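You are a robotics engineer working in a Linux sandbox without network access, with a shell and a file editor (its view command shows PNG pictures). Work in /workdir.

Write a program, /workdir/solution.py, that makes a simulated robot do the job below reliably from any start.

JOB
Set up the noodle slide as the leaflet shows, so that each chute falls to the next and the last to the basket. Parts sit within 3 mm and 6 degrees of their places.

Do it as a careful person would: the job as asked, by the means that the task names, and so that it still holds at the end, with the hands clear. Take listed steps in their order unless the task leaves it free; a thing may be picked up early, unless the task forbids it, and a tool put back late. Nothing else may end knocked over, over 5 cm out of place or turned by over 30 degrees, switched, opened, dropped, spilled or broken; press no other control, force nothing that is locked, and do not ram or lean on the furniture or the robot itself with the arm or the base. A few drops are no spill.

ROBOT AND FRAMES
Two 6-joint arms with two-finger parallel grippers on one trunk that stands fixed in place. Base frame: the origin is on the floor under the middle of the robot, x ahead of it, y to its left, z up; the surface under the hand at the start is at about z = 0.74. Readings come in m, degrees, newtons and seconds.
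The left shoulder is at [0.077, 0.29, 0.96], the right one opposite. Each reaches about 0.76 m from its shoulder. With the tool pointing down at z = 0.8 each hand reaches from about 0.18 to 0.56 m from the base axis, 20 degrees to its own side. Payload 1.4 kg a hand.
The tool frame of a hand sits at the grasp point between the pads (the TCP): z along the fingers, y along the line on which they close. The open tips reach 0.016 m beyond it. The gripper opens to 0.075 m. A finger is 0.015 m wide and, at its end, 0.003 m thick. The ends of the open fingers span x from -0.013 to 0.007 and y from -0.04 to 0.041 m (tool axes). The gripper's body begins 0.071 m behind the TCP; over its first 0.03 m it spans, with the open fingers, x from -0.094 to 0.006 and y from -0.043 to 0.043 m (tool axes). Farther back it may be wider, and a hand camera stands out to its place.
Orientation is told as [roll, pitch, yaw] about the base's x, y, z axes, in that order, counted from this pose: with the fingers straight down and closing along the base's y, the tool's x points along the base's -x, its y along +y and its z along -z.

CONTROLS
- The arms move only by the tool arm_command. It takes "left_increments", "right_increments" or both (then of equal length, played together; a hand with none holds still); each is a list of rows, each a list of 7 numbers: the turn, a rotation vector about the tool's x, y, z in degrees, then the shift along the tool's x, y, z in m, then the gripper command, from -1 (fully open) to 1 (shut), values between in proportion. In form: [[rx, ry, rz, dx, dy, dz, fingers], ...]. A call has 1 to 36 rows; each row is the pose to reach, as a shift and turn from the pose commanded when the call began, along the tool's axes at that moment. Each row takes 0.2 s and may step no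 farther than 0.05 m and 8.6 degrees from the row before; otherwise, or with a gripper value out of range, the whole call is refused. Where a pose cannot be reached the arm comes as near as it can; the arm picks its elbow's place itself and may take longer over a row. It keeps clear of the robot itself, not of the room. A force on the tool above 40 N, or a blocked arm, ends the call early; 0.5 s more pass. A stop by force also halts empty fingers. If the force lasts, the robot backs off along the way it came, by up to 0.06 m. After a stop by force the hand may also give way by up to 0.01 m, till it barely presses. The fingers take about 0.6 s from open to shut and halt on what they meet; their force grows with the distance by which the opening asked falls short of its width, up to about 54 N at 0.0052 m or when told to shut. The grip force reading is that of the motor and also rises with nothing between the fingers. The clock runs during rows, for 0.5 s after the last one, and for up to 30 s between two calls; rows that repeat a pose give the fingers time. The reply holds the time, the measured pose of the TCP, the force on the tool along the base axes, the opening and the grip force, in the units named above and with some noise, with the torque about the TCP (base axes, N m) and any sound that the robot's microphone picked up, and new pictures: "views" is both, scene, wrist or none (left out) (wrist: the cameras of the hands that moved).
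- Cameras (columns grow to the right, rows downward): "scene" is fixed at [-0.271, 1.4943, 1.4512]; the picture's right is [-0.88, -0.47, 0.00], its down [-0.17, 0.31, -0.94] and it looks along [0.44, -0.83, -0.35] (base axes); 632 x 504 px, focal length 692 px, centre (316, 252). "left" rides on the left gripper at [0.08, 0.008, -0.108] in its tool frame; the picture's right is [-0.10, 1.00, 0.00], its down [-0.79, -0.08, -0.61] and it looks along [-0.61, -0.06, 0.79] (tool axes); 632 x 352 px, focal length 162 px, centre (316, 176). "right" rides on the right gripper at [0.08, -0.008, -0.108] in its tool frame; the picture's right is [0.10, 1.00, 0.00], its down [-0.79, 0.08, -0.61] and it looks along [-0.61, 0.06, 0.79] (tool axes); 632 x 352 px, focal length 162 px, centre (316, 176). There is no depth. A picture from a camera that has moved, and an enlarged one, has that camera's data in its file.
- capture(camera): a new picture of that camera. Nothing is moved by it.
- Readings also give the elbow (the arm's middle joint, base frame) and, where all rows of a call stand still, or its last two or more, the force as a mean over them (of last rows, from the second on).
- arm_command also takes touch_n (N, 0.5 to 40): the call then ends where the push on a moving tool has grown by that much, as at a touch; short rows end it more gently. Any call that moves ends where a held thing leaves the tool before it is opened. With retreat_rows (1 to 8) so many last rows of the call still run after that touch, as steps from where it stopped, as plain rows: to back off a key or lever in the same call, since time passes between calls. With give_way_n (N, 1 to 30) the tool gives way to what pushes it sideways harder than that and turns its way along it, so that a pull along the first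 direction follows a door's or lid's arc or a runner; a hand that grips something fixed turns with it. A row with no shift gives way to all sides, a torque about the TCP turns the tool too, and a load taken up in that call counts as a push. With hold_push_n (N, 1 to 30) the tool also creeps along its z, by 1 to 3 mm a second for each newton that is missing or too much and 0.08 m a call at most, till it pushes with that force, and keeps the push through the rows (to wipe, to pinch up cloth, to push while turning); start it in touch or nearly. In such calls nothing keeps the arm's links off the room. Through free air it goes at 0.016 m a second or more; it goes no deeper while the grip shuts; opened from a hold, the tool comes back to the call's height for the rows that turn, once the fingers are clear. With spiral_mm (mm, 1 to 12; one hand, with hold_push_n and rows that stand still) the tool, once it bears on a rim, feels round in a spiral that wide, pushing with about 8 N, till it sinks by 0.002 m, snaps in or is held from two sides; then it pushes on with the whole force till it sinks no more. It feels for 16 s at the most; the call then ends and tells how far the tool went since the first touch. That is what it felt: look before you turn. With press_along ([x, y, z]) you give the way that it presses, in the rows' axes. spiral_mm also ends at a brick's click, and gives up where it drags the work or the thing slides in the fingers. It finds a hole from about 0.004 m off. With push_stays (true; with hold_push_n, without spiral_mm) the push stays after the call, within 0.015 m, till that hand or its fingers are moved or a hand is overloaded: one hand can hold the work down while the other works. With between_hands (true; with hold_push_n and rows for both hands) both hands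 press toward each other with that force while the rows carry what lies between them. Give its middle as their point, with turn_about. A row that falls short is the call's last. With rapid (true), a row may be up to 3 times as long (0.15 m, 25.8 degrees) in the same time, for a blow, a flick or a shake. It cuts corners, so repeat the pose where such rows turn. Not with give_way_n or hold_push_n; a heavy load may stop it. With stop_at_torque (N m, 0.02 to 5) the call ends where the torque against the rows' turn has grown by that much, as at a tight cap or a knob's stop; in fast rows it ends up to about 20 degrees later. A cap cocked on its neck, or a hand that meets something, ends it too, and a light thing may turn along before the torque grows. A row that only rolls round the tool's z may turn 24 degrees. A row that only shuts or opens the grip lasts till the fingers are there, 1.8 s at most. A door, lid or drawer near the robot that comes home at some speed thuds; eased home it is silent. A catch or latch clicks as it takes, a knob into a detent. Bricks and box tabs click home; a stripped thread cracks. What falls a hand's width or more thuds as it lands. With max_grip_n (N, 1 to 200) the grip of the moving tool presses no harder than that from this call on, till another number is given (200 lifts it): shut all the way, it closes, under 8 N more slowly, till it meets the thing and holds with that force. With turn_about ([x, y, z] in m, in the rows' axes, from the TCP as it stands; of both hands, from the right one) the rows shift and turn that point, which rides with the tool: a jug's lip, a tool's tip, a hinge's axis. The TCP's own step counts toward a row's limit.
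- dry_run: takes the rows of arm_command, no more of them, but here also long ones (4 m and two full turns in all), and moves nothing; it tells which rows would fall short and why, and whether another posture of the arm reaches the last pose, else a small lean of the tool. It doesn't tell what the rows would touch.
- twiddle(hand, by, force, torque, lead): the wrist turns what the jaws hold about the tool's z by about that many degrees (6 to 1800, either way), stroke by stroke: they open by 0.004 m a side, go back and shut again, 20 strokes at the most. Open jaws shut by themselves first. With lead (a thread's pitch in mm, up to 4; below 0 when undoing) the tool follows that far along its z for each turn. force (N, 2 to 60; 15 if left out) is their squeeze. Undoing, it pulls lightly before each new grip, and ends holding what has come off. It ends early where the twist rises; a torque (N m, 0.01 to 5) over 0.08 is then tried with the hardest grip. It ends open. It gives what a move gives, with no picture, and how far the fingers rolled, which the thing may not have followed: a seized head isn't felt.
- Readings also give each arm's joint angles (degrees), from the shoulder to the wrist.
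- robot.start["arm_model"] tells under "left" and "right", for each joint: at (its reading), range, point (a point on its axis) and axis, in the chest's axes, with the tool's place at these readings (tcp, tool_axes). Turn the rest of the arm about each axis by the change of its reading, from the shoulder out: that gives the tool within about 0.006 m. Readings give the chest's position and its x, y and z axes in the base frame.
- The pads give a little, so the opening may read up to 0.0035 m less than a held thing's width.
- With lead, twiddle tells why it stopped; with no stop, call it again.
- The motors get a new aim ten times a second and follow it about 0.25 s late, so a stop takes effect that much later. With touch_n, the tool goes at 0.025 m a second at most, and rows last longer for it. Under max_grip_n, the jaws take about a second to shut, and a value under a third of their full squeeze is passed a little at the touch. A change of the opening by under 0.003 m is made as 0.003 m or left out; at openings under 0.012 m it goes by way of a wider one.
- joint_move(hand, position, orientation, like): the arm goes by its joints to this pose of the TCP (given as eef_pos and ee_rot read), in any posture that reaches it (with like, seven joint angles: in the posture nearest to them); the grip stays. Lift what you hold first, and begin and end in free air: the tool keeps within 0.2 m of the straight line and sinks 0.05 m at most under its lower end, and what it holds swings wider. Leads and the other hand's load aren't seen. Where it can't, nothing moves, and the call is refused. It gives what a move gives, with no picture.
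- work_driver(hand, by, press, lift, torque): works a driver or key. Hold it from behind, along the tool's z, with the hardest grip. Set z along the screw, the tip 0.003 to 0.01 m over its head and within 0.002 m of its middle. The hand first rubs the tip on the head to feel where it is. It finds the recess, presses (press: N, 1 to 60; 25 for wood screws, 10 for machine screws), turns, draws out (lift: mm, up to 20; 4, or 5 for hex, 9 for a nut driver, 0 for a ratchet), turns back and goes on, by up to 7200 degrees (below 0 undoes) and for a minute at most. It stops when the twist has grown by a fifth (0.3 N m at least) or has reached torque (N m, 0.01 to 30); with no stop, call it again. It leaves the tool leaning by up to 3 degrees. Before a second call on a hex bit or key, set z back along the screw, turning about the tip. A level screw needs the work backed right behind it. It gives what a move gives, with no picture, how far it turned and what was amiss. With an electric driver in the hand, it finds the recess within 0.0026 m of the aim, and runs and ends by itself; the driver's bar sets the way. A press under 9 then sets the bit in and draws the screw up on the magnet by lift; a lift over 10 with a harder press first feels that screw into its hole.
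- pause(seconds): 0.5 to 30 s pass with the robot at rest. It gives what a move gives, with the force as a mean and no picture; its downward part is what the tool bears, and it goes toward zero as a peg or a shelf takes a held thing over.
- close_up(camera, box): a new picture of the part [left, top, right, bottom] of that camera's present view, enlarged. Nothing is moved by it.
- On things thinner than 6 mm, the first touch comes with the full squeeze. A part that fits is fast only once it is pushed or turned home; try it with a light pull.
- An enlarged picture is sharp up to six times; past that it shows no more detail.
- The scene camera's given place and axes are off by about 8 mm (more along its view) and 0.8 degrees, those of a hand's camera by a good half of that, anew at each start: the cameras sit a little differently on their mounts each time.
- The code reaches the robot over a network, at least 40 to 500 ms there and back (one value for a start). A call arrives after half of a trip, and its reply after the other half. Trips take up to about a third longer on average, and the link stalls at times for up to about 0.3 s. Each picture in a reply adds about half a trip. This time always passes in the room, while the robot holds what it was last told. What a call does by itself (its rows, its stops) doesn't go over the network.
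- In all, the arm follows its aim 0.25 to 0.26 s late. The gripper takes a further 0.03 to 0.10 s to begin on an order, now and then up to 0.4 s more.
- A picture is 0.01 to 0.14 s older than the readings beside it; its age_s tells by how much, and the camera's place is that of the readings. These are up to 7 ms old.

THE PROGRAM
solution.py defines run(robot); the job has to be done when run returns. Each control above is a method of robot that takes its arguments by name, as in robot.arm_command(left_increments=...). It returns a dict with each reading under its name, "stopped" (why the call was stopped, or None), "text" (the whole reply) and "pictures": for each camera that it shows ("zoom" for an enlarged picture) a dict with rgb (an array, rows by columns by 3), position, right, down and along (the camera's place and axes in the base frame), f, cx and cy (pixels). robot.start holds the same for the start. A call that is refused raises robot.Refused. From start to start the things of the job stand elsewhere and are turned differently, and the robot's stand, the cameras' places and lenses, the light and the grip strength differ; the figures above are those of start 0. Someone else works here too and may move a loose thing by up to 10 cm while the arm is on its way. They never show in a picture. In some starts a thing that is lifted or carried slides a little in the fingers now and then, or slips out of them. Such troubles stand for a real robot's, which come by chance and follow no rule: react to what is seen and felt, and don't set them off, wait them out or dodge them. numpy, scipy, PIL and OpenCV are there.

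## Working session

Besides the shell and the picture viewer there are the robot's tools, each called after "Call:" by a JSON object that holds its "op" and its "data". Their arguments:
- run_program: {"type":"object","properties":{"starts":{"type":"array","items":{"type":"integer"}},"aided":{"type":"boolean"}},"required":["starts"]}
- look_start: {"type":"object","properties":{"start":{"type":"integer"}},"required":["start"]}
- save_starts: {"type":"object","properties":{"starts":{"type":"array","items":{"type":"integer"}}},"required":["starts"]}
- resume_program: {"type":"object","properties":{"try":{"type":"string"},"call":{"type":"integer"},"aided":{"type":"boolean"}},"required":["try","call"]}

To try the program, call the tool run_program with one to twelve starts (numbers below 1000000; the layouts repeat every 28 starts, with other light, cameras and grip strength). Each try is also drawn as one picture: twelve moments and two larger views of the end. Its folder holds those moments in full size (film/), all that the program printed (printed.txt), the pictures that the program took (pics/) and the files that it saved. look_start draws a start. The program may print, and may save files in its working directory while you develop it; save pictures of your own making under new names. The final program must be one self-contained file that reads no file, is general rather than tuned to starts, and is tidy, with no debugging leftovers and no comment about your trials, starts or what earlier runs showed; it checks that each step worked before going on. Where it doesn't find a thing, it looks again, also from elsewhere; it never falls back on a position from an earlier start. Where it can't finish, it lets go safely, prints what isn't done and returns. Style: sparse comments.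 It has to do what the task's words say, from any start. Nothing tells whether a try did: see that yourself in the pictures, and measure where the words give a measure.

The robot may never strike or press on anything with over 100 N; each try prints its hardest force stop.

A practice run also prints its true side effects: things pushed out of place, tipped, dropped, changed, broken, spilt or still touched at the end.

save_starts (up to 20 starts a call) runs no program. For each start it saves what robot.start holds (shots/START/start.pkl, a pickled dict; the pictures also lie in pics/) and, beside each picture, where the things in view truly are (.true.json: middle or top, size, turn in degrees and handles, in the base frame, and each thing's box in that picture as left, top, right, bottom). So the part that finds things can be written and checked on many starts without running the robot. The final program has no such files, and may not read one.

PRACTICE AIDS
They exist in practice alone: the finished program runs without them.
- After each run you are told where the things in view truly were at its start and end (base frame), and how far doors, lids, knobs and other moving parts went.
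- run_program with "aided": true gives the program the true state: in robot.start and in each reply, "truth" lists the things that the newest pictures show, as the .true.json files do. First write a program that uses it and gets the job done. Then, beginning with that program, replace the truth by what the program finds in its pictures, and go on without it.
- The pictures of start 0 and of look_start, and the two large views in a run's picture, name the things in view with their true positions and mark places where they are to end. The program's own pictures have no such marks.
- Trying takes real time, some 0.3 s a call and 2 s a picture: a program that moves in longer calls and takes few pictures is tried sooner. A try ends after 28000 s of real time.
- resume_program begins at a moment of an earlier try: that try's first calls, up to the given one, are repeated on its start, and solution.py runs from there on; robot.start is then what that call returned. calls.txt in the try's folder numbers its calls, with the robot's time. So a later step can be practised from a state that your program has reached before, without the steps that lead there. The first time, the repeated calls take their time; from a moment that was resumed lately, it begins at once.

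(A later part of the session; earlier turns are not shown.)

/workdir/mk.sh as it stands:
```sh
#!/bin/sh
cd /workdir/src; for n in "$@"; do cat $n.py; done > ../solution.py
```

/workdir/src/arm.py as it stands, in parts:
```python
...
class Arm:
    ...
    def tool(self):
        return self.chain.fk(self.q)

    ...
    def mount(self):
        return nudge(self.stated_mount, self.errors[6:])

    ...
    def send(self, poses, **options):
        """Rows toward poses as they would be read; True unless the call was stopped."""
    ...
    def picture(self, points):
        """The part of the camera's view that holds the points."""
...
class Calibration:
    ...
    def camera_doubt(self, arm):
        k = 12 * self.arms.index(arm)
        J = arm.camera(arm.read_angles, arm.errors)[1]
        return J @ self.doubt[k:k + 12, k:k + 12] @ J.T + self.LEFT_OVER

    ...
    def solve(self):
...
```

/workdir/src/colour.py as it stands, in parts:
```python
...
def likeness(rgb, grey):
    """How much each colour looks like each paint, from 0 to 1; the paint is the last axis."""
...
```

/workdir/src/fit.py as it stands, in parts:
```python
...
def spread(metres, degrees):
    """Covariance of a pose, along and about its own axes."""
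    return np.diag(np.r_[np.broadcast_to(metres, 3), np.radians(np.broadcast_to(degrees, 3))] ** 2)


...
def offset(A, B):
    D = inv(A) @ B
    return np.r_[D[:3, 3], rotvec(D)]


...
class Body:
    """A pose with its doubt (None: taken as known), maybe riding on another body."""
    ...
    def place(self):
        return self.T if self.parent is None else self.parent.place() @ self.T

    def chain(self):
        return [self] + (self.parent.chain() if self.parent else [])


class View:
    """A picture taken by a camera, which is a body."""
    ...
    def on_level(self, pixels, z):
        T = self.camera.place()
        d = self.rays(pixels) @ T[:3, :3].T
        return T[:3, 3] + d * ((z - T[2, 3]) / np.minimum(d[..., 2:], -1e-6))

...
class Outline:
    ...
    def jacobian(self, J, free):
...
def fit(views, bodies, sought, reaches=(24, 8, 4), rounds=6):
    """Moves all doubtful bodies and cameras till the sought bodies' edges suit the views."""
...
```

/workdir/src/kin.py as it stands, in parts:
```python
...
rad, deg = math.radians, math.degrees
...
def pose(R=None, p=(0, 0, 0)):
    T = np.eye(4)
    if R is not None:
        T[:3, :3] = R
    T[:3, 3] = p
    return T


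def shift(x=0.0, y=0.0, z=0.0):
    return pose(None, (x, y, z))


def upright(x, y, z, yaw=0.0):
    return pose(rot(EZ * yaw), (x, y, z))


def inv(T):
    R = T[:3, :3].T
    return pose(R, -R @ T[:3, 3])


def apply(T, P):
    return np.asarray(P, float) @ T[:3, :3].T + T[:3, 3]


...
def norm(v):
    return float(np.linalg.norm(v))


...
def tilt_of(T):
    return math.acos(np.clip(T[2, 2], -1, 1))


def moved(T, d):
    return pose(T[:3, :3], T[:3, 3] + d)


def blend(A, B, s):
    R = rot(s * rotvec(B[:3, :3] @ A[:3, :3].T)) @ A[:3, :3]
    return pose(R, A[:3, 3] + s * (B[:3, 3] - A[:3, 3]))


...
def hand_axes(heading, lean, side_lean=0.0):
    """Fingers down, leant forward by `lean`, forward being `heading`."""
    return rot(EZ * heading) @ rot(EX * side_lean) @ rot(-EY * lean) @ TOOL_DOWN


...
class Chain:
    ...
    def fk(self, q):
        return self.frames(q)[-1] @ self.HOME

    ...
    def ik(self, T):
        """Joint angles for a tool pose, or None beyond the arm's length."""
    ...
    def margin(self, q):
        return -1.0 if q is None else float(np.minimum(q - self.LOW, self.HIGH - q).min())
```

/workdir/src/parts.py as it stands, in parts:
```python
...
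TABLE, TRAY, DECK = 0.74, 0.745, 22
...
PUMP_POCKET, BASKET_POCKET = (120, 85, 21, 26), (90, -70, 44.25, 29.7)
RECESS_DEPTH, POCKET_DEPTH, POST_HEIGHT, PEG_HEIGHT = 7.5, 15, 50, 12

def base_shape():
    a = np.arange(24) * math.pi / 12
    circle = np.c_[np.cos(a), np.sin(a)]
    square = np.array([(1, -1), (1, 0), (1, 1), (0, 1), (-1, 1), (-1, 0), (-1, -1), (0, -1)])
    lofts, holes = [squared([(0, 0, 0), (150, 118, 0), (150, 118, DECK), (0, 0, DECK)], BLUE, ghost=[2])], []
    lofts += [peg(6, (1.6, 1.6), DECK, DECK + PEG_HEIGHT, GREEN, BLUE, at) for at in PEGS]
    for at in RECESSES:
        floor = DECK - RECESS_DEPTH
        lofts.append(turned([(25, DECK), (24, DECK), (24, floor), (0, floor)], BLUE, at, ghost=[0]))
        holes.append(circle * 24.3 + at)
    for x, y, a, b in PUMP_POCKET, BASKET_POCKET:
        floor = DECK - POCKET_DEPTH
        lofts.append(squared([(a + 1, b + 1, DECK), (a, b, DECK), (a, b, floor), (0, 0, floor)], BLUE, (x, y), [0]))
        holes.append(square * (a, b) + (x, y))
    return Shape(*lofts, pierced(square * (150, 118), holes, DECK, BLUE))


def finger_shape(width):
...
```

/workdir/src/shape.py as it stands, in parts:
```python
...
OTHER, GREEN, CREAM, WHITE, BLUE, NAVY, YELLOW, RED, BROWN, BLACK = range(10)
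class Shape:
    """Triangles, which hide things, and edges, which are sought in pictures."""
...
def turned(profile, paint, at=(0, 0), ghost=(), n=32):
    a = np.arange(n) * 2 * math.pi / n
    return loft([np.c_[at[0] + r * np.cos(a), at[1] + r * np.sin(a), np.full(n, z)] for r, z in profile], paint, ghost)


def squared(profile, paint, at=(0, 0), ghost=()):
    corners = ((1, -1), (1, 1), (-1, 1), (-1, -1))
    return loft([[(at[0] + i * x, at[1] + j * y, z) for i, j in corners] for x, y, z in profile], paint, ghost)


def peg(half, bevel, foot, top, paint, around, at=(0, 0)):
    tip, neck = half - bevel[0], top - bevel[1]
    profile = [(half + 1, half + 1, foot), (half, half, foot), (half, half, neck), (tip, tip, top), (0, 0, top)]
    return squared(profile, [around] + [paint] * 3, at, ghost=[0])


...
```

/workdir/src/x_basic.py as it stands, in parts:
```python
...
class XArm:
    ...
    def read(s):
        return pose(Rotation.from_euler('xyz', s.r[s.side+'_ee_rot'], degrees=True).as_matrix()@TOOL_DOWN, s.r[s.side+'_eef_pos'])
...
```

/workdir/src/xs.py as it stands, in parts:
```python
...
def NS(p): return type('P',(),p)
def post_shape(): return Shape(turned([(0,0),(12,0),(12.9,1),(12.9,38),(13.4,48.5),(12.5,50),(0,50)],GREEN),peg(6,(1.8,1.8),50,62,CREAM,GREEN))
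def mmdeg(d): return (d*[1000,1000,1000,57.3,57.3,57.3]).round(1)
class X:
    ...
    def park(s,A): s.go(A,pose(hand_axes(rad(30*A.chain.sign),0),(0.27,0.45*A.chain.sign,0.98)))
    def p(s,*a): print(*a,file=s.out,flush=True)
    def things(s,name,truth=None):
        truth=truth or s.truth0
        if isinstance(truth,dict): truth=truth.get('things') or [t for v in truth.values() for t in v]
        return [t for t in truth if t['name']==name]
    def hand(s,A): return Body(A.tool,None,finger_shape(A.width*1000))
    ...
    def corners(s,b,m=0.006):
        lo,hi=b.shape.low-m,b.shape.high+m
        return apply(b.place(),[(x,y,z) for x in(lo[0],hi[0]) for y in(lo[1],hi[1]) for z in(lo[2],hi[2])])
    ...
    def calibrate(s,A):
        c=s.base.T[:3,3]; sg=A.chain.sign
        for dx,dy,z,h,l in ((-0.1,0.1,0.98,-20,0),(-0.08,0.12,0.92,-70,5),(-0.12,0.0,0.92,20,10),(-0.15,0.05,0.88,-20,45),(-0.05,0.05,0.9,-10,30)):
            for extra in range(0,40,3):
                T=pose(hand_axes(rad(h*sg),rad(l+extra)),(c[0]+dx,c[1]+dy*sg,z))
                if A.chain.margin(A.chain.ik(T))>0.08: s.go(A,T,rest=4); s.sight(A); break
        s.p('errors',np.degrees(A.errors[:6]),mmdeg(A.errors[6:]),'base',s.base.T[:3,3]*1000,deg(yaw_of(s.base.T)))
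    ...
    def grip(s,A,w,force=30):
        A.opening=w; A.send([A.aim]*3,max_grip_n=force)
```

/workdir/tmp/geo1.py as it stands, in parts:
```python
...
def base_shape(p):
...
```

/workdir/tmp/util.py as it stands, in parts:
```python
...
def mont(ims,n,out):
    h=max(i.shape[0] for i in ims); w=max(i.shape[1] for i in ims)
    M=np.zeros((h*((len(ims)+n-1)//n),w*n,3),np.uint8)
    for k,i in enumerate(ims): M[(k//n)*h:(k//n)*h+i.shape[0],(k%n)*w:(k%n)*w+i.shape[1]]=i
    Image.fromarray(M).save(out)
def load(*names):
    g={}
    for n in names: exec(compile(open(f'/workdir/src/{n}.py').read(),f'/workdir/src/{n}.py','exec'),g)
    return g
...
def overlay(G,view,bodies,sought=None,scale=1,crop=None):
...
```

View /workdir/tmp/a.png

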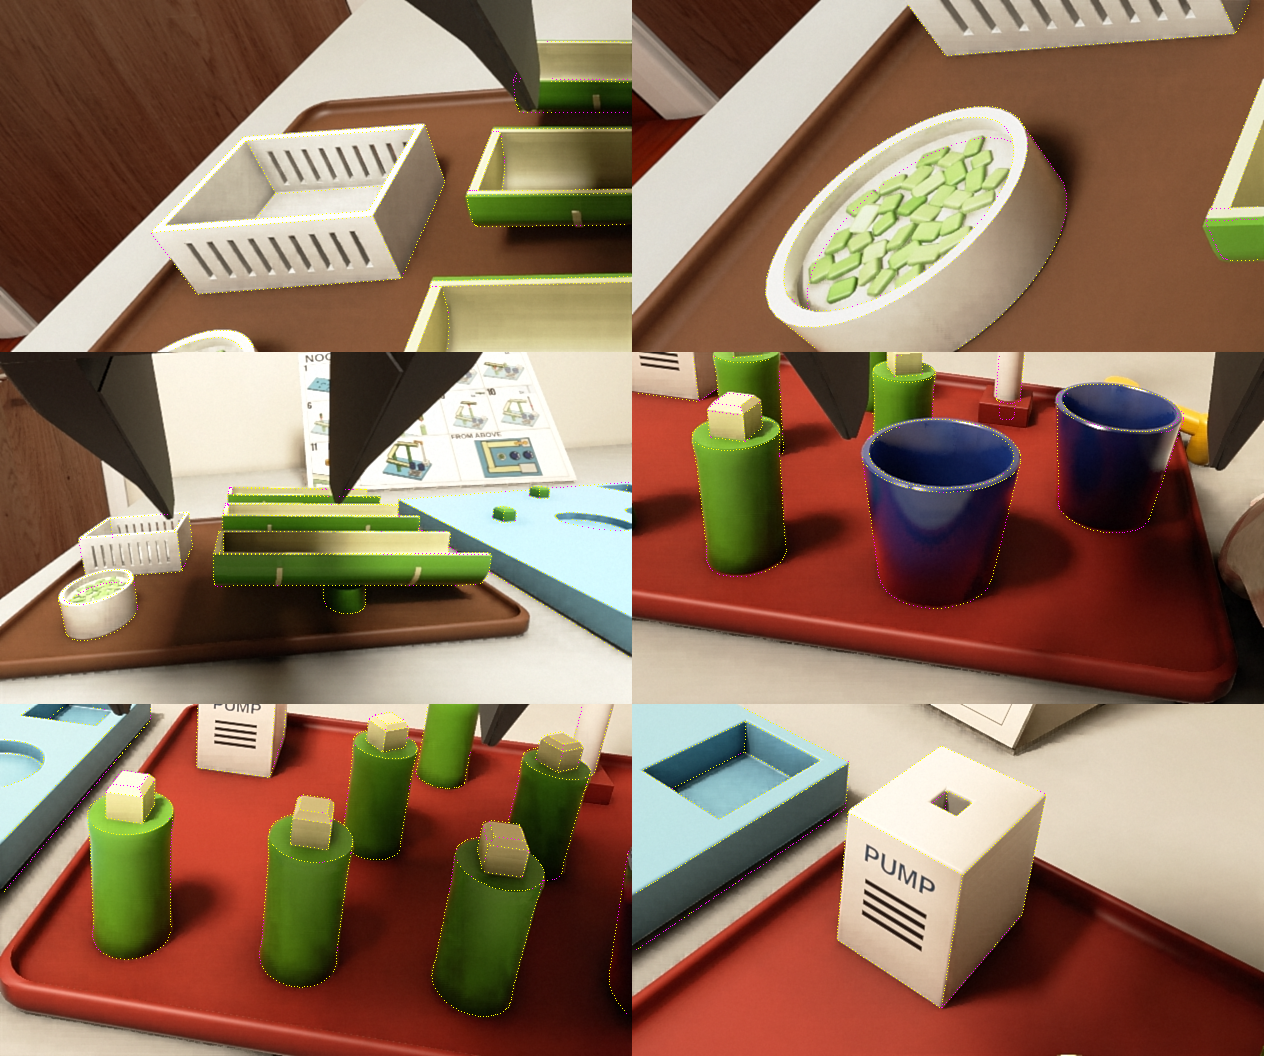

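```bash
cd /workdir; python - <<'E'
s=open('src/parts.py').read()
s=s.replace("squared([(0, 0, 0), (150, 118, 0), (150, 118, DECK)","squared([(0, 0, 3), (150, 118, 3), (150, 118, DECK)").replace("peg(6, (1.6, 1.6),","peg(6, BEVEL,")
s=s.replace("RECESS_DEPTH, POCKET","BEVEL = 1.5, 2.3\nRECESS_DEPTH, POCKET")
open('src/parts.py','w').write(s)
s=open('src/xs.py').read()
a=s.index("def post_shape"); b=s.index("def mmdeg")
s=s[:a]+"def post_shape(): return Shape(turned([(0,0),(13.5,0),(13.05,6),(13.05,40),(13.5,50),(0,50)],GREEN),peg(6,BEVEL,50,62,CREAM,GREEN))\n"+s[b:]
s+='''    def creep(s,A,T,point,tol=0.0006,tries=8):
        errs=[]
        for k in range(tries+1):
            err=apply(A.tool,point)-apply(T,point); errs.append((round(1000*norm(err[:2]),1),round(1000*err[2],1)))
            qd=A.chain.ik(T); e=qd-A.q
            if k==tries or norm(err[:2])<tol and abs(err[2])<2.5*tol and np.abs(e[3:]).max()<rad(1.2): break
            s.step(A,T,point)
        return errs
    def step(s,A,T,point,rows=2):
        e=A.chain.ik(T)-A.q; e[3:]*=np.abs(e[3:])>rad(1.0)
        for _ in range(2):
            q=A.q+e; F=A.chain.fk(q); J=A.chain.jacobian(q); r=F[:3,:3]@point
            e[:3]+=np.linalg.solve(J[:3,:3]+np.cross(J[3:,:3].T,r).T,apply(T,point)-apply(F,point))
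        lag=A.chain.ik(A.aim)-A.read_angles; sg=np.sign(e)
        new=np.where(np.abs(e)<rad(0.04),lag*0.5,e+sg*np.clip(lag*sg,0.8*A.PLAY,1.5*A.PLAY))
        A.send([A.chain.fk(A.read_angles+new)]*rows)
'''
open('src/xs.py','w').write(s)
E
cat > src/x5.py <<'E'

def run(robot):
    x=X(robot)
    try: go(x,robot)
    finally: pickle.dump(x.log,open('log.pkl','wb'))
def go(x,robot):
    W,A=x.arms
    x.park(A); x.calibrate(W); x.park(W); x.calibrate(A)
    x.go(A,pose(hand_axes(0,rad(30)),(0.47,-0.27,0.95)),rest=4)
    pic=A.picture([(0.4,-0.1,0.75),(0.7,-0.5,0.75),(0.7,-0.1,0.75),(0.4,-0.5,0.75)]); v=View(pic,Body(A.tool@A.mount),A.grey)
    yy,xx=np.nonzero(cv2.erode(likeness(pic['rgb'],A.grey)[...,YELLOW],np.ones((3,3)))>0.7); sp=v.on_level([np.median(xx),np.median(yy)],0.76); x.p('spout',sp)
    box=np.array([(a,b,c) for a in(-1,1) for b in(-1,1) for c in(-1,1)])
    for h,l,dx,dy,z in ((0,30,-0.05,0.03,0.9),(-50,25,-0.08,0.05,0.9),(50,30,-0.08,0.02,0.9),(0,45,-0.02,0.03,0.88),(20,50,-0.08,0.06,0.87)):
        T=pose(hand_axes(rad(h),rad(l)),(sp[0]+dx,max(sp[1]+dy,-0.26),z))
        if A.chain.margin(A.chain.ik(T))<0.05: x.p('skip'); continue
        x.go(A,T,rest=4); x.log.append(('spout',A.picture(sp+box*[0.03,0.03,0.015]),A.tool@A.mount,sp))
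        if l>40:
            for zz in (0.76,0.93): x.log.append(('riser',A.picture([0.592,-0.375,zz]+box*0.01),A.tool@A.mount))
    x.go(A,pose(hand_axes(rad(10),rad(20)),(0.42,-0.2,0.9)))
    x.go(W,pose(hand_axes(rad(-80),rad(15)),(0.40,0.27,0.90)))
    S=post_shape(); posts=[Body(upright(*t['centre'][:2],TRAY,rad(t['yaw'])),None,S) for t in x.things('post piece')]
    post=min(posts,key=lambda b:norm(b.T[:2,3]-[0.43,-0.1]))
    R=hand_axes(rad(10),rad(25)); G=pose(R,post.T[:3,3]+[0,0,0.020]); A.opening=0.045
    x.go(A,G@shift(0,0,-0.06),True,rest=4)
    pic=A.picture(x.corners(post,0.015)); cam=Body(A.tool@A.mount,x.cal.camera_doubt(A)); post.doubt=spread([.01,.01,.0003],[.1,.1,10]); T0=cam.T; P0=post.T
    fit([View(pic,cam,A.grey)],posts+[x.hand(A)],[post],(30,12,5,3)); post.T=T0@inv(cam.T)@post.T
    x.p('post',post.match,mmdeg(offset(P0,post.T)))
    G=pose(R,post.T[:3,3]+[0,0,0.020])
    x.go(A,G,True,rest=2); x.p(x.creep(A,G,np.zeros(3),0.001)); x.grip(A,0,200); x.p('width',A.width,A.reply['right_grasp_force'])
    held=inv(A.tool)@post.T
    x.go(A,moved(G,[0,0,0.09]),True)
    slot=shift(-0.035,-0.07,0.022)
    def stereo(held):
        target=x.base.T@slot; pts=np.r_[x.corners(Body(A.tool@held,None,S),0.003),apply(target,box*[0.015,0.015,0.002])]
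        pics=[a.picture(pts) for a in (A,W)]
        cams=[Body(a.tool@a.mount,x.cal.camera_doubt(a)) for a in (A,W)]; T0=[c.T for c in cams]
        b=Body(inv(A.mount)@held,spread(.003,5),S,cams[0]); hs=[Body(inv(a.mount),None,finger_shape(a.width*1000),c) for a,c in zip((A,W),cams)]
        B=Body(x.base.T,spread([.003,.003,1e-5],[.001,.001,1]),x.base.shape); vs=[View(p,c,a.grey) for p,c,a in zip(pics,cams,(A,W))]
        fit(vs,[b,B]+hs,[B],(20,8)); d=fit(vs,[b,B]+hs,[b,B],(40,16,6,3))
        new=A.mount@b.T; Bl=T0[0]@inv(cams[0].T)@B.T
        tr=max(x.things('post piece',A.shot['truth']),key=lambda t:t['centre'][2]); rel=inv(B.T)@b.place()
        x.p('stereo',round(b.match,2),round(B.match,2),'slid',mmdeg(offset(held,new)),'cams',mmdeg(offset(T0[0],cams[0].T)),mmdeg(offset(T0[1],cams[1].T)),'est',1000*apply(upright(.499,.03,.74,rad(-91))@rel,[0,0,0.031]),round(deg(tilt_of(rel)),1),'true',tr['centre'],tr['tilt'])
        x.log.append(('stereo',pics,[c.T for c in cams],b.place(),B.T,A.width))
        return new,Bl
    for n,(dx,dy,dyaw,depth) in enumerate(((0,0,0,0),(1.2,0,0,0),(0,-1.2,5,0),(0,2,0,0),(-2,0,0,0),(0,-3.5,0,12),(0,3.5,0,12))):
        x.p('--- try',dx,dy,dyaw)
        x.go(A,moved(x.base.T@slot,[0,0,0.024])@inv(held),n>0,rest=4)
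        held,B=stereo(held); goal=B@slot@upright(dx/1000,dy/1000,0,rad(dyaw)); pt=held[:3,3]
        T=moved(goal,[0,0,0.015])@inv(held); x.go(A,T,True,rest=1); x.p(x.creep(A,T,pt))
        for z in (0.012,0.008,0.004,-0.001):
            x.step(A,moved(goal,[0,0,z])@inv(held),pt); o=offset(B@slot,A.tool@held); x.p(z,mmdeg(o),A.force)
            if o[2]>z+0.003: break
        for k in range(depth//3):
            A.send([moved(A.aim,[0,0,-0.003])]*2); x.p('push',mmdeg(offset(B@slot,A.tool@held)),A.force)
        held,_=stereo(held)
    x.go(A,moved(x.base.T@slot,[0,0,0.024])@inv(held),True)
E
./mk.sh kin shape colour fit parts arm xs x5
```

```text
(no output)
```

Call:
{"op": "run_program", "data": {"starts": [0], "aided": true}}

```text
start 0: the program crashed; ended at 221 s after 149 calls; force stops 0; side effects: slide post is still touched; picture: runs/012_start0/film.png
truly, at the start (base frame, m): noodle slide base middle [0.499, 0.03, 0.757], turned -91.0 degrees; post piece middle [0.439, -0.18, 0.776], turned -90.0 degrees; bamboo chute middle [0.458, 0.307, 0.77], turned -92.0 degrees; post piece middle [0.577, -0.424, 0.776], turned -47.0 degrees; post piece middle [0.439, -0.24, 0.776], turned -90.0 degrees; bamboo chute middle [0.532, 0.304, 0.77], turned -92.0 degrees; post piece middle [0.503, -0.171, 0.776], turned 114.0 degrees; post piece middle [0.439, -0.3, 0.776], turned -90.0 degrees; post piece middle [0.514, -0.267, 0.776], turned -131.0 degrees; bamboo chute middle [0.689, 0.356, 0.765], turned -10.0 degrees; dipping cup middle [0.445, -0.37, 0.77], turned -90.0 degrees; dipping cup middle [0.507, -0.432, 0.77], turned -90.0 degrees; noodle basket middle [0.554, 0.471, 0.764], turned -92.0 degrees; spring onion dish middle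 [0.469, 0.474, 0.757], turned -92.0 degrees; water pump middle [0.583, -0.19, 0.77], turned -90.0 degrees; riser pipe middle [0.592, -0.375, 0.848], turned -90.0 degrees
truly, at the end (base frame, m): noodle slide base middle [0.493, 0.025, 0.763], turned -89.0 degrees; post piece middle [0.42, 0.06, 0.806], turned -90.0 degrees; bamboo chute middle [0.458, 0.307, 0.77], turned -92.0 degrees; post piece middle [0.577, -0.424, 0.776], turned -47.0 degrees; post piece middle [0.439, -0.24, 0.776], turned -90.0 degrees; bamboo chute middle [0.532, 0.304, 0.77], turned -92.0 degrees; post piece middle [0.503, -0.171, 0.776], turned 114.0 degrees; post piece middle [0.439, -0.3, 0.776], turned -90.0 degrees; post piece middle [0.514, -0.267, 0.776], turned -131.0 degrees; bamboo chute middle [0.689, 0.356, 0.765], turned -10.0 degrees; dipping cup middle [0.445, -0.37, 0.77], turned -90.0 degrees; dipping cup middle [0.507, -0.432, 0.77], turned -90.0 degrees; noodle basket middle [0.554, 0.471, 0.764], turned -92.0 degrees; spring onion dish middle [0.469, 0.474, 0.757], turned -92.0 degrees; water pump middle [0.583, -0.19, 0.77], turned -90.0 degrees; riser pipe middle [0.592, -0.375, 0.848], turned -90.0 degrees
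Traceback (most recent call last):
  File "solution.py", line 752, in run
    try: go(x,robot)
         ~~^^^^^^^^^
  File "solution.py", line 795, in go
    x.go(A,moved(x.base.T@slot,[0,0,0.024])@inv(held),n>0,rest=4)
    ~~~~^^^^^^^^^^^^^^^^^^^^^^^^^^^^^^^^^^^^^^^^^^^^^^^^^^^^^^^^^
  File "solution.py", line 698, in go
    if d[0]>0.012 or d[1]>0.06: s.p('OFF',d); raise RuntimeError('off')
                                              ^^^^^^^^^^^^^^^^^^^^^^^^^
RuntimeError: off
```

```bash
cd /workdir; sed 's/np.float64//g; s/  */ /g' $(ls -d runs/* | tail -1)/log.txt | cut -c1-230
```

```text
sight left 0.95 391 [-2.8 -1.3 -0.1 -1.5 -1. 2.4] [2. 2.7 0.7 0.4 0.3 0.2] misfit 0.0 drift [-0.3 0. 0.2 0. -0.1 -0.1]
sight left 0.83 405 [-1.4 -0.3 0.8 0.1 0.1 0.2] [1.6 1.6 0.7 0.2 0.3 0.2] misfit 0.2 drift [-0.2 0.6 0.3 -0. -0.1 -0.1]
sight left 0.97 498 [ 0.2 2.7 2.8 0.3 0.3 -0. ] [1.5 1.2 0.4 0.2 0.2 0.1] misfit 0.8 drift [-0.5 -0. 0.2 -0. -0. -0. ]
sight left 0.89 555 [-0. 0.2 -3.1 0.3 0.4 0.9] [1.1 0.9 0.3 0.1 0.2 0.1] misfit 1.1 drift [-0.6 -0.1 0.1 -0.1 -0.1 -0. ]
sight left 0.97 416 [-1. -0.8 -0.4 -0.1 -0.1 0.3] [1.2 1.1 0.5 0.2 0.2 0.2] misfit 1.7 drift [-0.3 0.2 0.1 -0. -0.1 -0.1]
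errors [-0. -0.48 0.7 -1.66 -0.73 2.36] [ 0.9 2.7 0.2 0.1 -0.1 0.1] base [506.55 35.54 740. ] -90.97104351390149
sight right 1.0 424 [ 2.4 1. -0.2 -0.8 0.8 -2.1] [1.7 2.6 0.6 0.4 0.2 0.2] misfit 0.0 drift [-0. 0. 0. 0. 0. -0.]
sight right 0.91 419 [-2.6 -3.5 -2.3 -0.3 -0.1 -0.3] [1.8 1.6 0.7 0.2 0.3 0.2] misfit 0.2 drift [-0.4 -0.8 0.1 -0.1 0.1 0. ]
sight right 0.97 501 [ 3.5 -0.1 1.6 0.2 -0.5 -0.3] [1.6 1.1 0.4 0.2 0.2 0.1] misfit 1.4 drift [ 0.6 0.7 -0.4 -0. 0. -0. ]
sight right 0.94 548 [-1.3 -2.6 -1.8 0.3 -0. -0.5] [1. 0.9 0.4 0.2 0.2 0.1] misfit 2.1 drift [ 0.1 0.1 0.4 -0. 0.1 -0.1]
sight right 0.97 353 [ 1.2 -0.8 -0.8 -0. 0.3 -0.3] [1.3 1.2 0.5 0.3 0.2 0.2] misfit 3.3 drift [-0.2 0.3 -0.1 0.1 -0. 0. ]
errors [ 0.05 -0.08 0.11 -0.55 0.53 -1.55] [ 3.5 -3.1 -5.3 -0. -0.2 -0.4] base [503.42 28.77 740. ] -91.52043781232388
spout [ 0.64 -0.27 0.76]
post 0.9520958083832335 [ 0.5 2.1 -0.2 -0. -0.1 -0.4]
[(3.5, (1.1)), (1.4, (-0.8)), (2.8, (2.0)), (2.5, (-1.4)), (0.5, (0.0))]
width 0.0256 54.1
--- try 0 0 0
stereo 0.72 0.92 slid [-1.1 1.8 1.1 -0.1 -0.2 -0.1] cams [-1.2 -2.1 0.9 0. -0.1 -0.1] [ 0.2 -1.7 -0.8 -0.1 0.2 0. ] est [432.91 67.54 817.22] 0.1 true [0.434, 0.068, 0.817] 0
[(2.6, (1.0)), (1.7, (2.7)), (2.8, (-1.9)), (1.3, (0.8)), (0.2, (0.1))]
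0.012 [ 1.2 -1.4 12.7 -0.5 -0.3 0.7] [2.1 3.4 2.8]
0.008 [ 1. 0.3 6.6 -0. -0.1 0.5] [-0.9 -0.2 1. ]
0.004 [ 0.1 -0.2 4.4 -0.1 -0.2 0.6] [-4.8 -5.5 -0.1]
-0.001 [ 1.3 -0.3 -0.4 -0.1 -0.3 0.6] [0.5 0.9 7. ]
stereo 0.49 0.89 slid [-0. 1.4 -0.1 0.8 -0.1 -0.2] cams [-0.7 -1.8 0.7 -0.1 -0.1 0. ] [-0.6 -1.8 -0.4 -0.1 0.3 0. ] est [430.2 66.15 793.21] 0.8 true [0.43, 0.066, 0.793] 0
--- try 1.2 0 0
stereo 0.68 0.92 slid [ 0.2 -1.7 0.2 -0.8 0. 0.8] cams [ 0.2 -3.4 1. 0. -0. -0.2] [ 0.8 -1.3 -0.6 -0. 0.2 0.1] est [427.79 64.47 810.66] 0.7 true [0.428, 0.065, 0.81] 1
[(2.3, (1.8)), (1.0, (1.0)), (1.3, (-2.0)), (1.1, (0.6)), (0.9, (0.2)), (2.2, (0.7)), (1.8, (-1.4)), (4.0, (2.7)), (2.4, (-1.5))]
0.012 [ 2.6 -1. 11.4 -0.6 -0.3 0.6] [ 0.3 -0.8 1.4]
0.008 [ 2.5 -1. 9.7 -0.5 -0.3 0.6] [-0.7 0.4 10.5]
0.004 [ 2.2 -1. 8.8 -0.3 -0.2 0.7] [-1.9 -1.6 16.5]
stereo 0.61 0.92 slid [-0. 0.1 -0.1 -0.1 0. -0.3] cams [-0.8 -0.6 0.1 -0.3 0. 0.1] [-0.1 -1.1 -0.1 -0.1 0.2 0.1] est [430.61 63.85 804.96] 0.2 true [0.431, 0.065, 0.805] 0
--- try 0 -1.2 5
stereo 0.64 0.93 slid [-0. -0.1 0. 0. 0. 0.2] cams [-0.8 -3.3 1.7 0.1 -0. -0.1] [ 0.1 -1.6 -0.7 -0.1 0.2 0.1] est [429.33 64.91 809.76] 0.4 true [0.43, 0.066, 0.809] 0
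[(3.7, (-2.9)), (1.6, (1.3)), (1.5, (-1.4)), (4.0, (3.0)), (1.5, (-1.1)), (3.4, (3.1)), (1.7, (-1.0)), (1.5, (-0.3)), (1.1, (-0.8))]
0.012 [ 1.6 -2.1 11.9 -0. -0.3 4.3] [ 3.2 4.6 -1.7]
0.008 [-0.6 -0.4 9.4 0.1 -0.4 4.3] [-4.3 -6.5 1.9]
0.004 [ 0.9 -0.4 8.4 0.5 -0.1 4.3] [2.3 2.9 5. ]
stereo 0.43 0.92 slid [ 0.3 -1.6 -3.8 -10.8 -1.6 -1.3] cams [-0.9 -2.3 1. -0.1 -0. -0. ] [-0.1 -1.5 -0.5 -0.1 0.2 0. ] est [433.66 66.69 798.52] 10.3 true [0.43, 0.067, 0.803] 1
--- try 0 2 0
stereo 0.47 0.94 slid [ 0.2 0.7 2.3 3. -0. 0.7] cams [-1.4 -3.2 0.6 0.2 -0. -0.2] [-0.2 -1.9 -0.5 -0.1 0.2 0.3] est [426.8 62.17 812.5 ] 2.1 true [0.424, 0.062, 0.813] 10
[(2.2, (2.5)), (4.2, (-3.8)), (1.8, (-1.7)), (2.2, (2.0)), (4.0, (-3.2)), (1.5, (0.9)), (3.2, (-2.0)), (2.1, (-1.6)), (2.2, (1.8))]
0.012 [ 0.5 0.6 11.1 0.3 -0.6 0.6] [0.2 0.1 1.3]
0.008 [ 2.3 1.6 8.7 -0.1 -1. 0.4] [-5.9 -5. 4.3]
0.004 [ 1.8 -0.5 2.5 0. -1. 0.6] [-1. -0.6 3.7]
-0.001 [ 2.8 1. 1.2 0. -0.9 0.3] [-3. -2.3 6.8]
stereo 0.54 0.84 slid [-0.1 0.5 -2.8 -3.6 -0.5 -2.1] cams [ 0.1 -1.5 -0.6 -0. 0.1 -0.1] [ 0.9 -0.9 0.1 -0.1 0.1 0.1] est [431.32 66.43 793.01] 3.6 true [0.426, 0.066, 0.797] 8
--- try -2 0 0
stereo 0.35 0.93 slid [-0.2 -0.2 1.9 4.9 1. 2.8] cams [-0.6 -2.7 1.4 0.2 -0.1 -0.1] [ 0.3 -1.7 -0.7 -0. 0.3 0.2] est [429.09 66.67 810.76] 3.9 true [0.422, 0.062, 0.813] 11
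[(1.8, (1.6)), (0.7, (-1.0)), (1.0, (1.6)), (1.0, (0.5)), (1.7, (-1.2)), (2.3, (1.1)), (3.7, (-2.4)), (0.7, (-0.2)), (1.5, (-1.1))]
0.012 [-1.9 1. 12.3 0.2 -0.7 0.4] [-2.3 -2.1 0.4]
0.008 [-1.4 -1.4 8.5 -0. -0.9 0.5] [-0.7 1. 6.2]
0.004 [-0.4 0. 7.2 0.4 -0.7 0.5] [-1.3 0.1 14.7]
stereo 0.34 0.9 slid [ 0.2 -0.2 -0.6 -1.8 -0.4 0. ] cams [ 0.7 -0.8 0.3 -0.2 0.1 -0.1] [ 1.3 -1.1 -0.1 -0.1 0.1 0.2] est [429.29 69.35 802.38] 1.4 true [0.421, 0.065, 0.805] 7
--- try 0 -3.5 0
stereo 0.37 0.91 slid [ 0.1 -1.3 -0.2 -1.5 -0. -0.3] cams [ 0.4 -3.4 1.2 0.1 0.1 -0.2] [ 1. -1.7 -0.3 -0.1 0.2 0.3] est [431.59 70.89 808.83] 1.8 true [0.424, 0.067, 0.812] 8
[(3.9, (-4.4)), (1.6, (-0.3)), (0.3, (-0.4))]
0.012 [ 1.7 -4.5 9.2 -0.7 0.7 -0.4] [-0.2 0.4 2.3]
0.008 [-0.5 -4. 7.2 -0.6 0.8 -0.2] [-3.6 -4.3 1.1]
0.004 [ 1.4 -2.3 4.8 -0.7 0.5 -0.6] [-2. -2.9 1.2]
-0.001 [ 0.1 -3.3 0.2 -0.3 0.8 -0.4] [-1.5 -2.2 6.7]
push [ 0.4 -2.9 -2.1 -0.1 0.6 -0.2] [-3.8 -4.1 11. ]
push [ 0.7 -2.5 -3.5 -0.1 0.3 0. ] [-5.9 -5.2 12.8]
push [ 1. -2.3 -4.6 0. 0.2 0.1] [-2.5 -2.9 13.9]
push [ 1.3 -1.8 -5.5 0.3 0. 0.2] [-4.8 -5.1 18.7]
stereo 0.55 0.9 slid [-0. 0.9 -0.5 0.1 -0.1 0.5] cams [ 0.2 0.1 0.4 -0.3 0.1 -0.1] [ 0.9 -1.1 0.3 -0.1 0.2 0.2] est [429.45 65.75 791.2 ] 0.8 true [0.422, 0.061, 0.794] 9
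--- try 0 3.5 0
OFF (0.012208719459214186, 0.047862463223757444)
```

```bash
cd /workdir
cat > src/x6.py <<'E'

def run(robot):
    x=X(robot); W,A=x.arms; x.park(W); res={}
    rng=np.random.default_rng(1)
    for name,T0 in (('a',pose(hand_axes(rad(25),rad(25)),(0.43,0.05,0.86))),('b',pose(hand_axes(rad(30),rad(45)),(0.58,0.03,0.93)))):
        x.go(A,T0,rest=2)
        def rec(m,T): res.setdefault((name,m),[]).append(np.r_[1000*(A.reading[:3,3]-T[:3,3]),np.degrees(A.read_angles-A.chain.ik(T))])
        def dith(T,amps,pat=np.array([1,1,-1,1,1,1])):
            q=A.chain.ik(T); return [A.chain.fk(q+A.PLAY*pat*a) for a in amps]
        for k in range(8):
            T=moved(T0,np.r_[rng.normal(size=2)*0.0015,0]); up=moved(T,[0,0,0.02])
            for n in (2,10):
                A.send([up]*3+[blend(up,T,(i+1)/n) for i in range(n)]+[T]*2); rec(f'desc{n}',T)
            A.send([moved(T,[0,0,-0.003]),moved(T,[0,0,-0.003])]); rec('more3',T)
            A.send([up]*3+[blend(up,T,.5),T]+dith(T,[(-1)**i*a for i,a in enumerate(np.linspace(4,0,20))])+[T]*2); rec('fast4',T)
            A.send([up]*3+[blend(up,T,.5),T]+dith(T,[(-1)**i*a for i,a in enumerate(np.linspace(2.5,0,20))])+[T]*2); rec('fast2.5',T)
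            A.send([up]*3+[blend(up,T,.5),T]+dith(T,[(-1)**(i//2)*a for i,a in enumerate(np.linspace(2.5,0.3,28))])+[T]*2); rec('slow',T)
            D=moved(T,[0,0,-0.005]); A.send([dith(blend(T,D,min(1,(i+1)/10)),[(-1)**i*2.0*min(1,(18-i)/8)])[0] for i in range(18)]+[D]); rec('dithdesc',D)
    for k,v in res.items():
        v=np.array(v); x.p(k,'mean',v.mean(0),'sd',v.std(0))
E
./mk.sh kin shape colour fit parts arm xs x6
```

```text
(no output)
```

Call:
{"op": "run_program", "data": {"starts": [0], "aided": true}}

```text
start 0: the program ran to its end; ended at 529 s after 115 calls; force stops 0; side effects: none; picture: runs/013_start0/film.png
truly, at the start (base frame, m): noodle slide base middle [0.499, 0.03, 0.757], turned -91.0 degrees; post piece middle [0.439, -0.18, 0.776], turned -90.0 degrees; bamboo chute middle [0.458, 0.307, 0.77], turned -92.0 degrees; post piece middle [0.577, -0.424, 0.776], turned -47.0 degrees; post piece middle [0.439, -0.24, 0.776], turned -90.0 degrees; bamboo chute middle [0.532, 0.304, 0.77], turned -92.0 degrees; post piece middle [0.503, -0.171, 0.776], turned 114.0 degrees; post piece middle [0.439, -0.3, 0.776], turned -90.0 degrees; post piece middle [0.514, -0.267, 0.776], turned -131.0 degrees; bamboo chute middle [0.689, 0.356, 0.765], turned -10.0 degrees; dipping cup middle [0.445, -0.37, 0.77], turned -90.0 degrees; dipping cup middle [0.507, -0.432, 0.77], turned -90.0 degrees; noodle basket middle [0.554, 0.471, 0.764], turned -92.0 degrees; spring onion dish middle [0.469, 0.474, 0.757], turned -92.0 degrees; water pump middle [0.583, -0.19, 0.77], turned -90.0 degrees; riser pipe middle [0.592, -0.375, 0.848], turned -90.0 degrees
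truly, at the end (base frame, m): noodle slide base middle [0.499, 0.03, 0.757], turned -91.0 degrees; post piece middle [0.439, -0.18, 0.776], turned -90.0 degrees; bamboo chute middle [0.458, 0.307, 0.77], turned -92.0 degrees; post piece middle [0.577, -0.424, 0.776], turned -47.0 degrees; post piece middle [0.439, -0.24, 0.776], turned -90.0 degrees; bamboo chute middle [0.532, 0.304, 0.77], turned -92.0 degrees; post piece middle [0.503, -0.171, 0.776], turned 114.0 degrees; post piece middle [0.439, -0.3, 0.776], turned -90.0 degrees; post piece middle [0.514, -0.267, 0.776], turned -131.0 degrees; bamboo chute middle [0.689, 0.356, 0.765], turned -10.0 degrees; dipping cup middle [0.445, -0.37, 0.77], turned -90.0 degrees; dipping cup middle [0.507, -0.432, 0.77], turned -90.0 degrees; noodle basket middle [0.554, 0.471, 0.764], turned -92.0 degrees; spring onion dish middle [0.469, 0.474, 0.757], turned -92.0 degrees; water pump middle [0.583, -0.19, 0.77], turned -90.0 degrees; riser pipe middle [0.592, -0.375, 0.848], turned -90.0 degrees
```

```bash
cd /workdir; sed 's/np.float64//g' $(ls -d runs/* | tail -1)/log.txt | cut -c1-230
```

```text
('a', 'desc2') mean [-1.35 -1.25  2.79 -0.02 -0.42  0.05  0.56 -0.09 -0.06] sd [0.48 0.27 0.46 0.03 0.14 0.29 0.22 0.17 0.21]
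('a', 'desc10') mean [-1.4  -1.03  2.4   0.01 -0.36  0.02  0.53 -0.09 -0.08] sd [0.45 0.29 0.43 0.06 0.17 0.29 0.26 0.18 0.21]
('a', 'more3') mean [-0.99 -0.68 -0.1  -0.   -0.16  0.27  0.02 -0.09 -0.06] sd [0.29 0.42 0.4  0.03 0.13 0.3  0.24 0.15 0.21]
('a', 'fast4') mean [-0.64 -0.37 -0.35  0.   -0.11  0.27 -0.11 -0.06 -0.  ] sd [0.97 0.69 0.86 0.06 0.06 0.25 0.09 0.06 0.06]
('a', 'fast2.5') mean [ 0.03  0.1   0.35  0.   -0.07  0.07 -0.07  0.01  0.07] sd [0.83 0.5  0.89 0.04 0.04 0.23 0.08 0.07 0.08]
('a', 'slow') mean [-0.79 -0.44 -0.62  0.   -0.08  0.26 -0.07 -0.08  0.  ] sd [0.79 0.65 0.92 0.04 0.04 0.18 0.09 0.06 0.08]
('a', 'dithdesc') mean [ 0.05  0.41  0.81  0.01 -0.06 -0.06  0.03 -0.05  0.02] sd [1.19 1.04 1.28 0.05 0.11 0.31 0.16 0.05 0.04]
('b', 'desc2') mean [-1.94 -1.72 -0.83 -0.01 -0.17  0.19  0.57  0.13  0.06] sd [0.44 0.45 2.45 0.05 0.24 0.41 0.32 0.15 0.19]
('b', 'desc10') mean [-1.68 -1.37 -0.34  0.01 -0.04 -0.15  0.76  0.12  0.06] sd [0.19 0.57 1.52 0.05 0.14 0.14 0.12 0.17 0.2 ]
('b', 'more3') mean [-1.88 -1.41 -3.64  0.02 -0.08  0.64  0.04  0.13  0.06] sd [0.5  0.35 1.61 0.04 0.16 0.21 0.15 0.15 0.18]
('b', 'fast4') mean [-0.53 -0.58 -0.44  0.   -0.07  0.14  0.08  0.07 -0.07] sd [1.09 0.49 1.91 0.04 0.14 0.36 0.18 0.07 0.05]
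('b', 'fast2.5') mean [-1.   -0.71 -1.4   0.02 -0.01  0.14  0.2   0.09 -0.  ] sd [0.87 0.59 1.75 0.03 0.11 0.36 0.2  0.04 0.05]
('b', 'slow') mean [-0.74 -0.6  -0.95  0.   -0.02  0.12  0.16  0.03 -0.03] sd [0.54 0.44 0.96 0.02 0.09 0.21 0.16 0.04 0.09]
('b', 'dithdesc') mean [-0.48 -0.23  0.29  0.02 -0.07  0.01  0.15  0.07  0.  ] sd [1.1  0.77 2.14 0.03 0.08 0.36 0.12 0.04 0.08]
```

```bash
cd /workdir; cd tmp; cat > v5.py <<'E'
from util import *
G=load('kin','shape','colour','fit','parts','arm','xs'); globals().update(G)
log=pickle.load(open('/workdir/runs/012_start0/log.pkl','rb')); S=post_shape(); BS=base_shape()
L=[l for l in log if l[0]=='stereo']; ims=[]
for k in (0,8):
    _,pics,cams,P,B,w=L[k]
    for p,c in zip(pics,cams): ims.append(cv2.rotate(overlay(G,View(p,Body(c)),[Body(P,None,S),Body(B,None,BS)]),cv2.ROTATE_180))
mont(ims,2,'a.png')
ims=[cv2.rotate(l[1]['rgb'],cv2.ROTATE_180) for l in log if l[0]=='spout']+[cv2.rotate(l[1]['rgb'],cv2.ROTATE_180) for l in log if l[0]=='riser'][:1]
mont(ims,2,'b.png')
E
python v5.py
```

```text
(no output)
```

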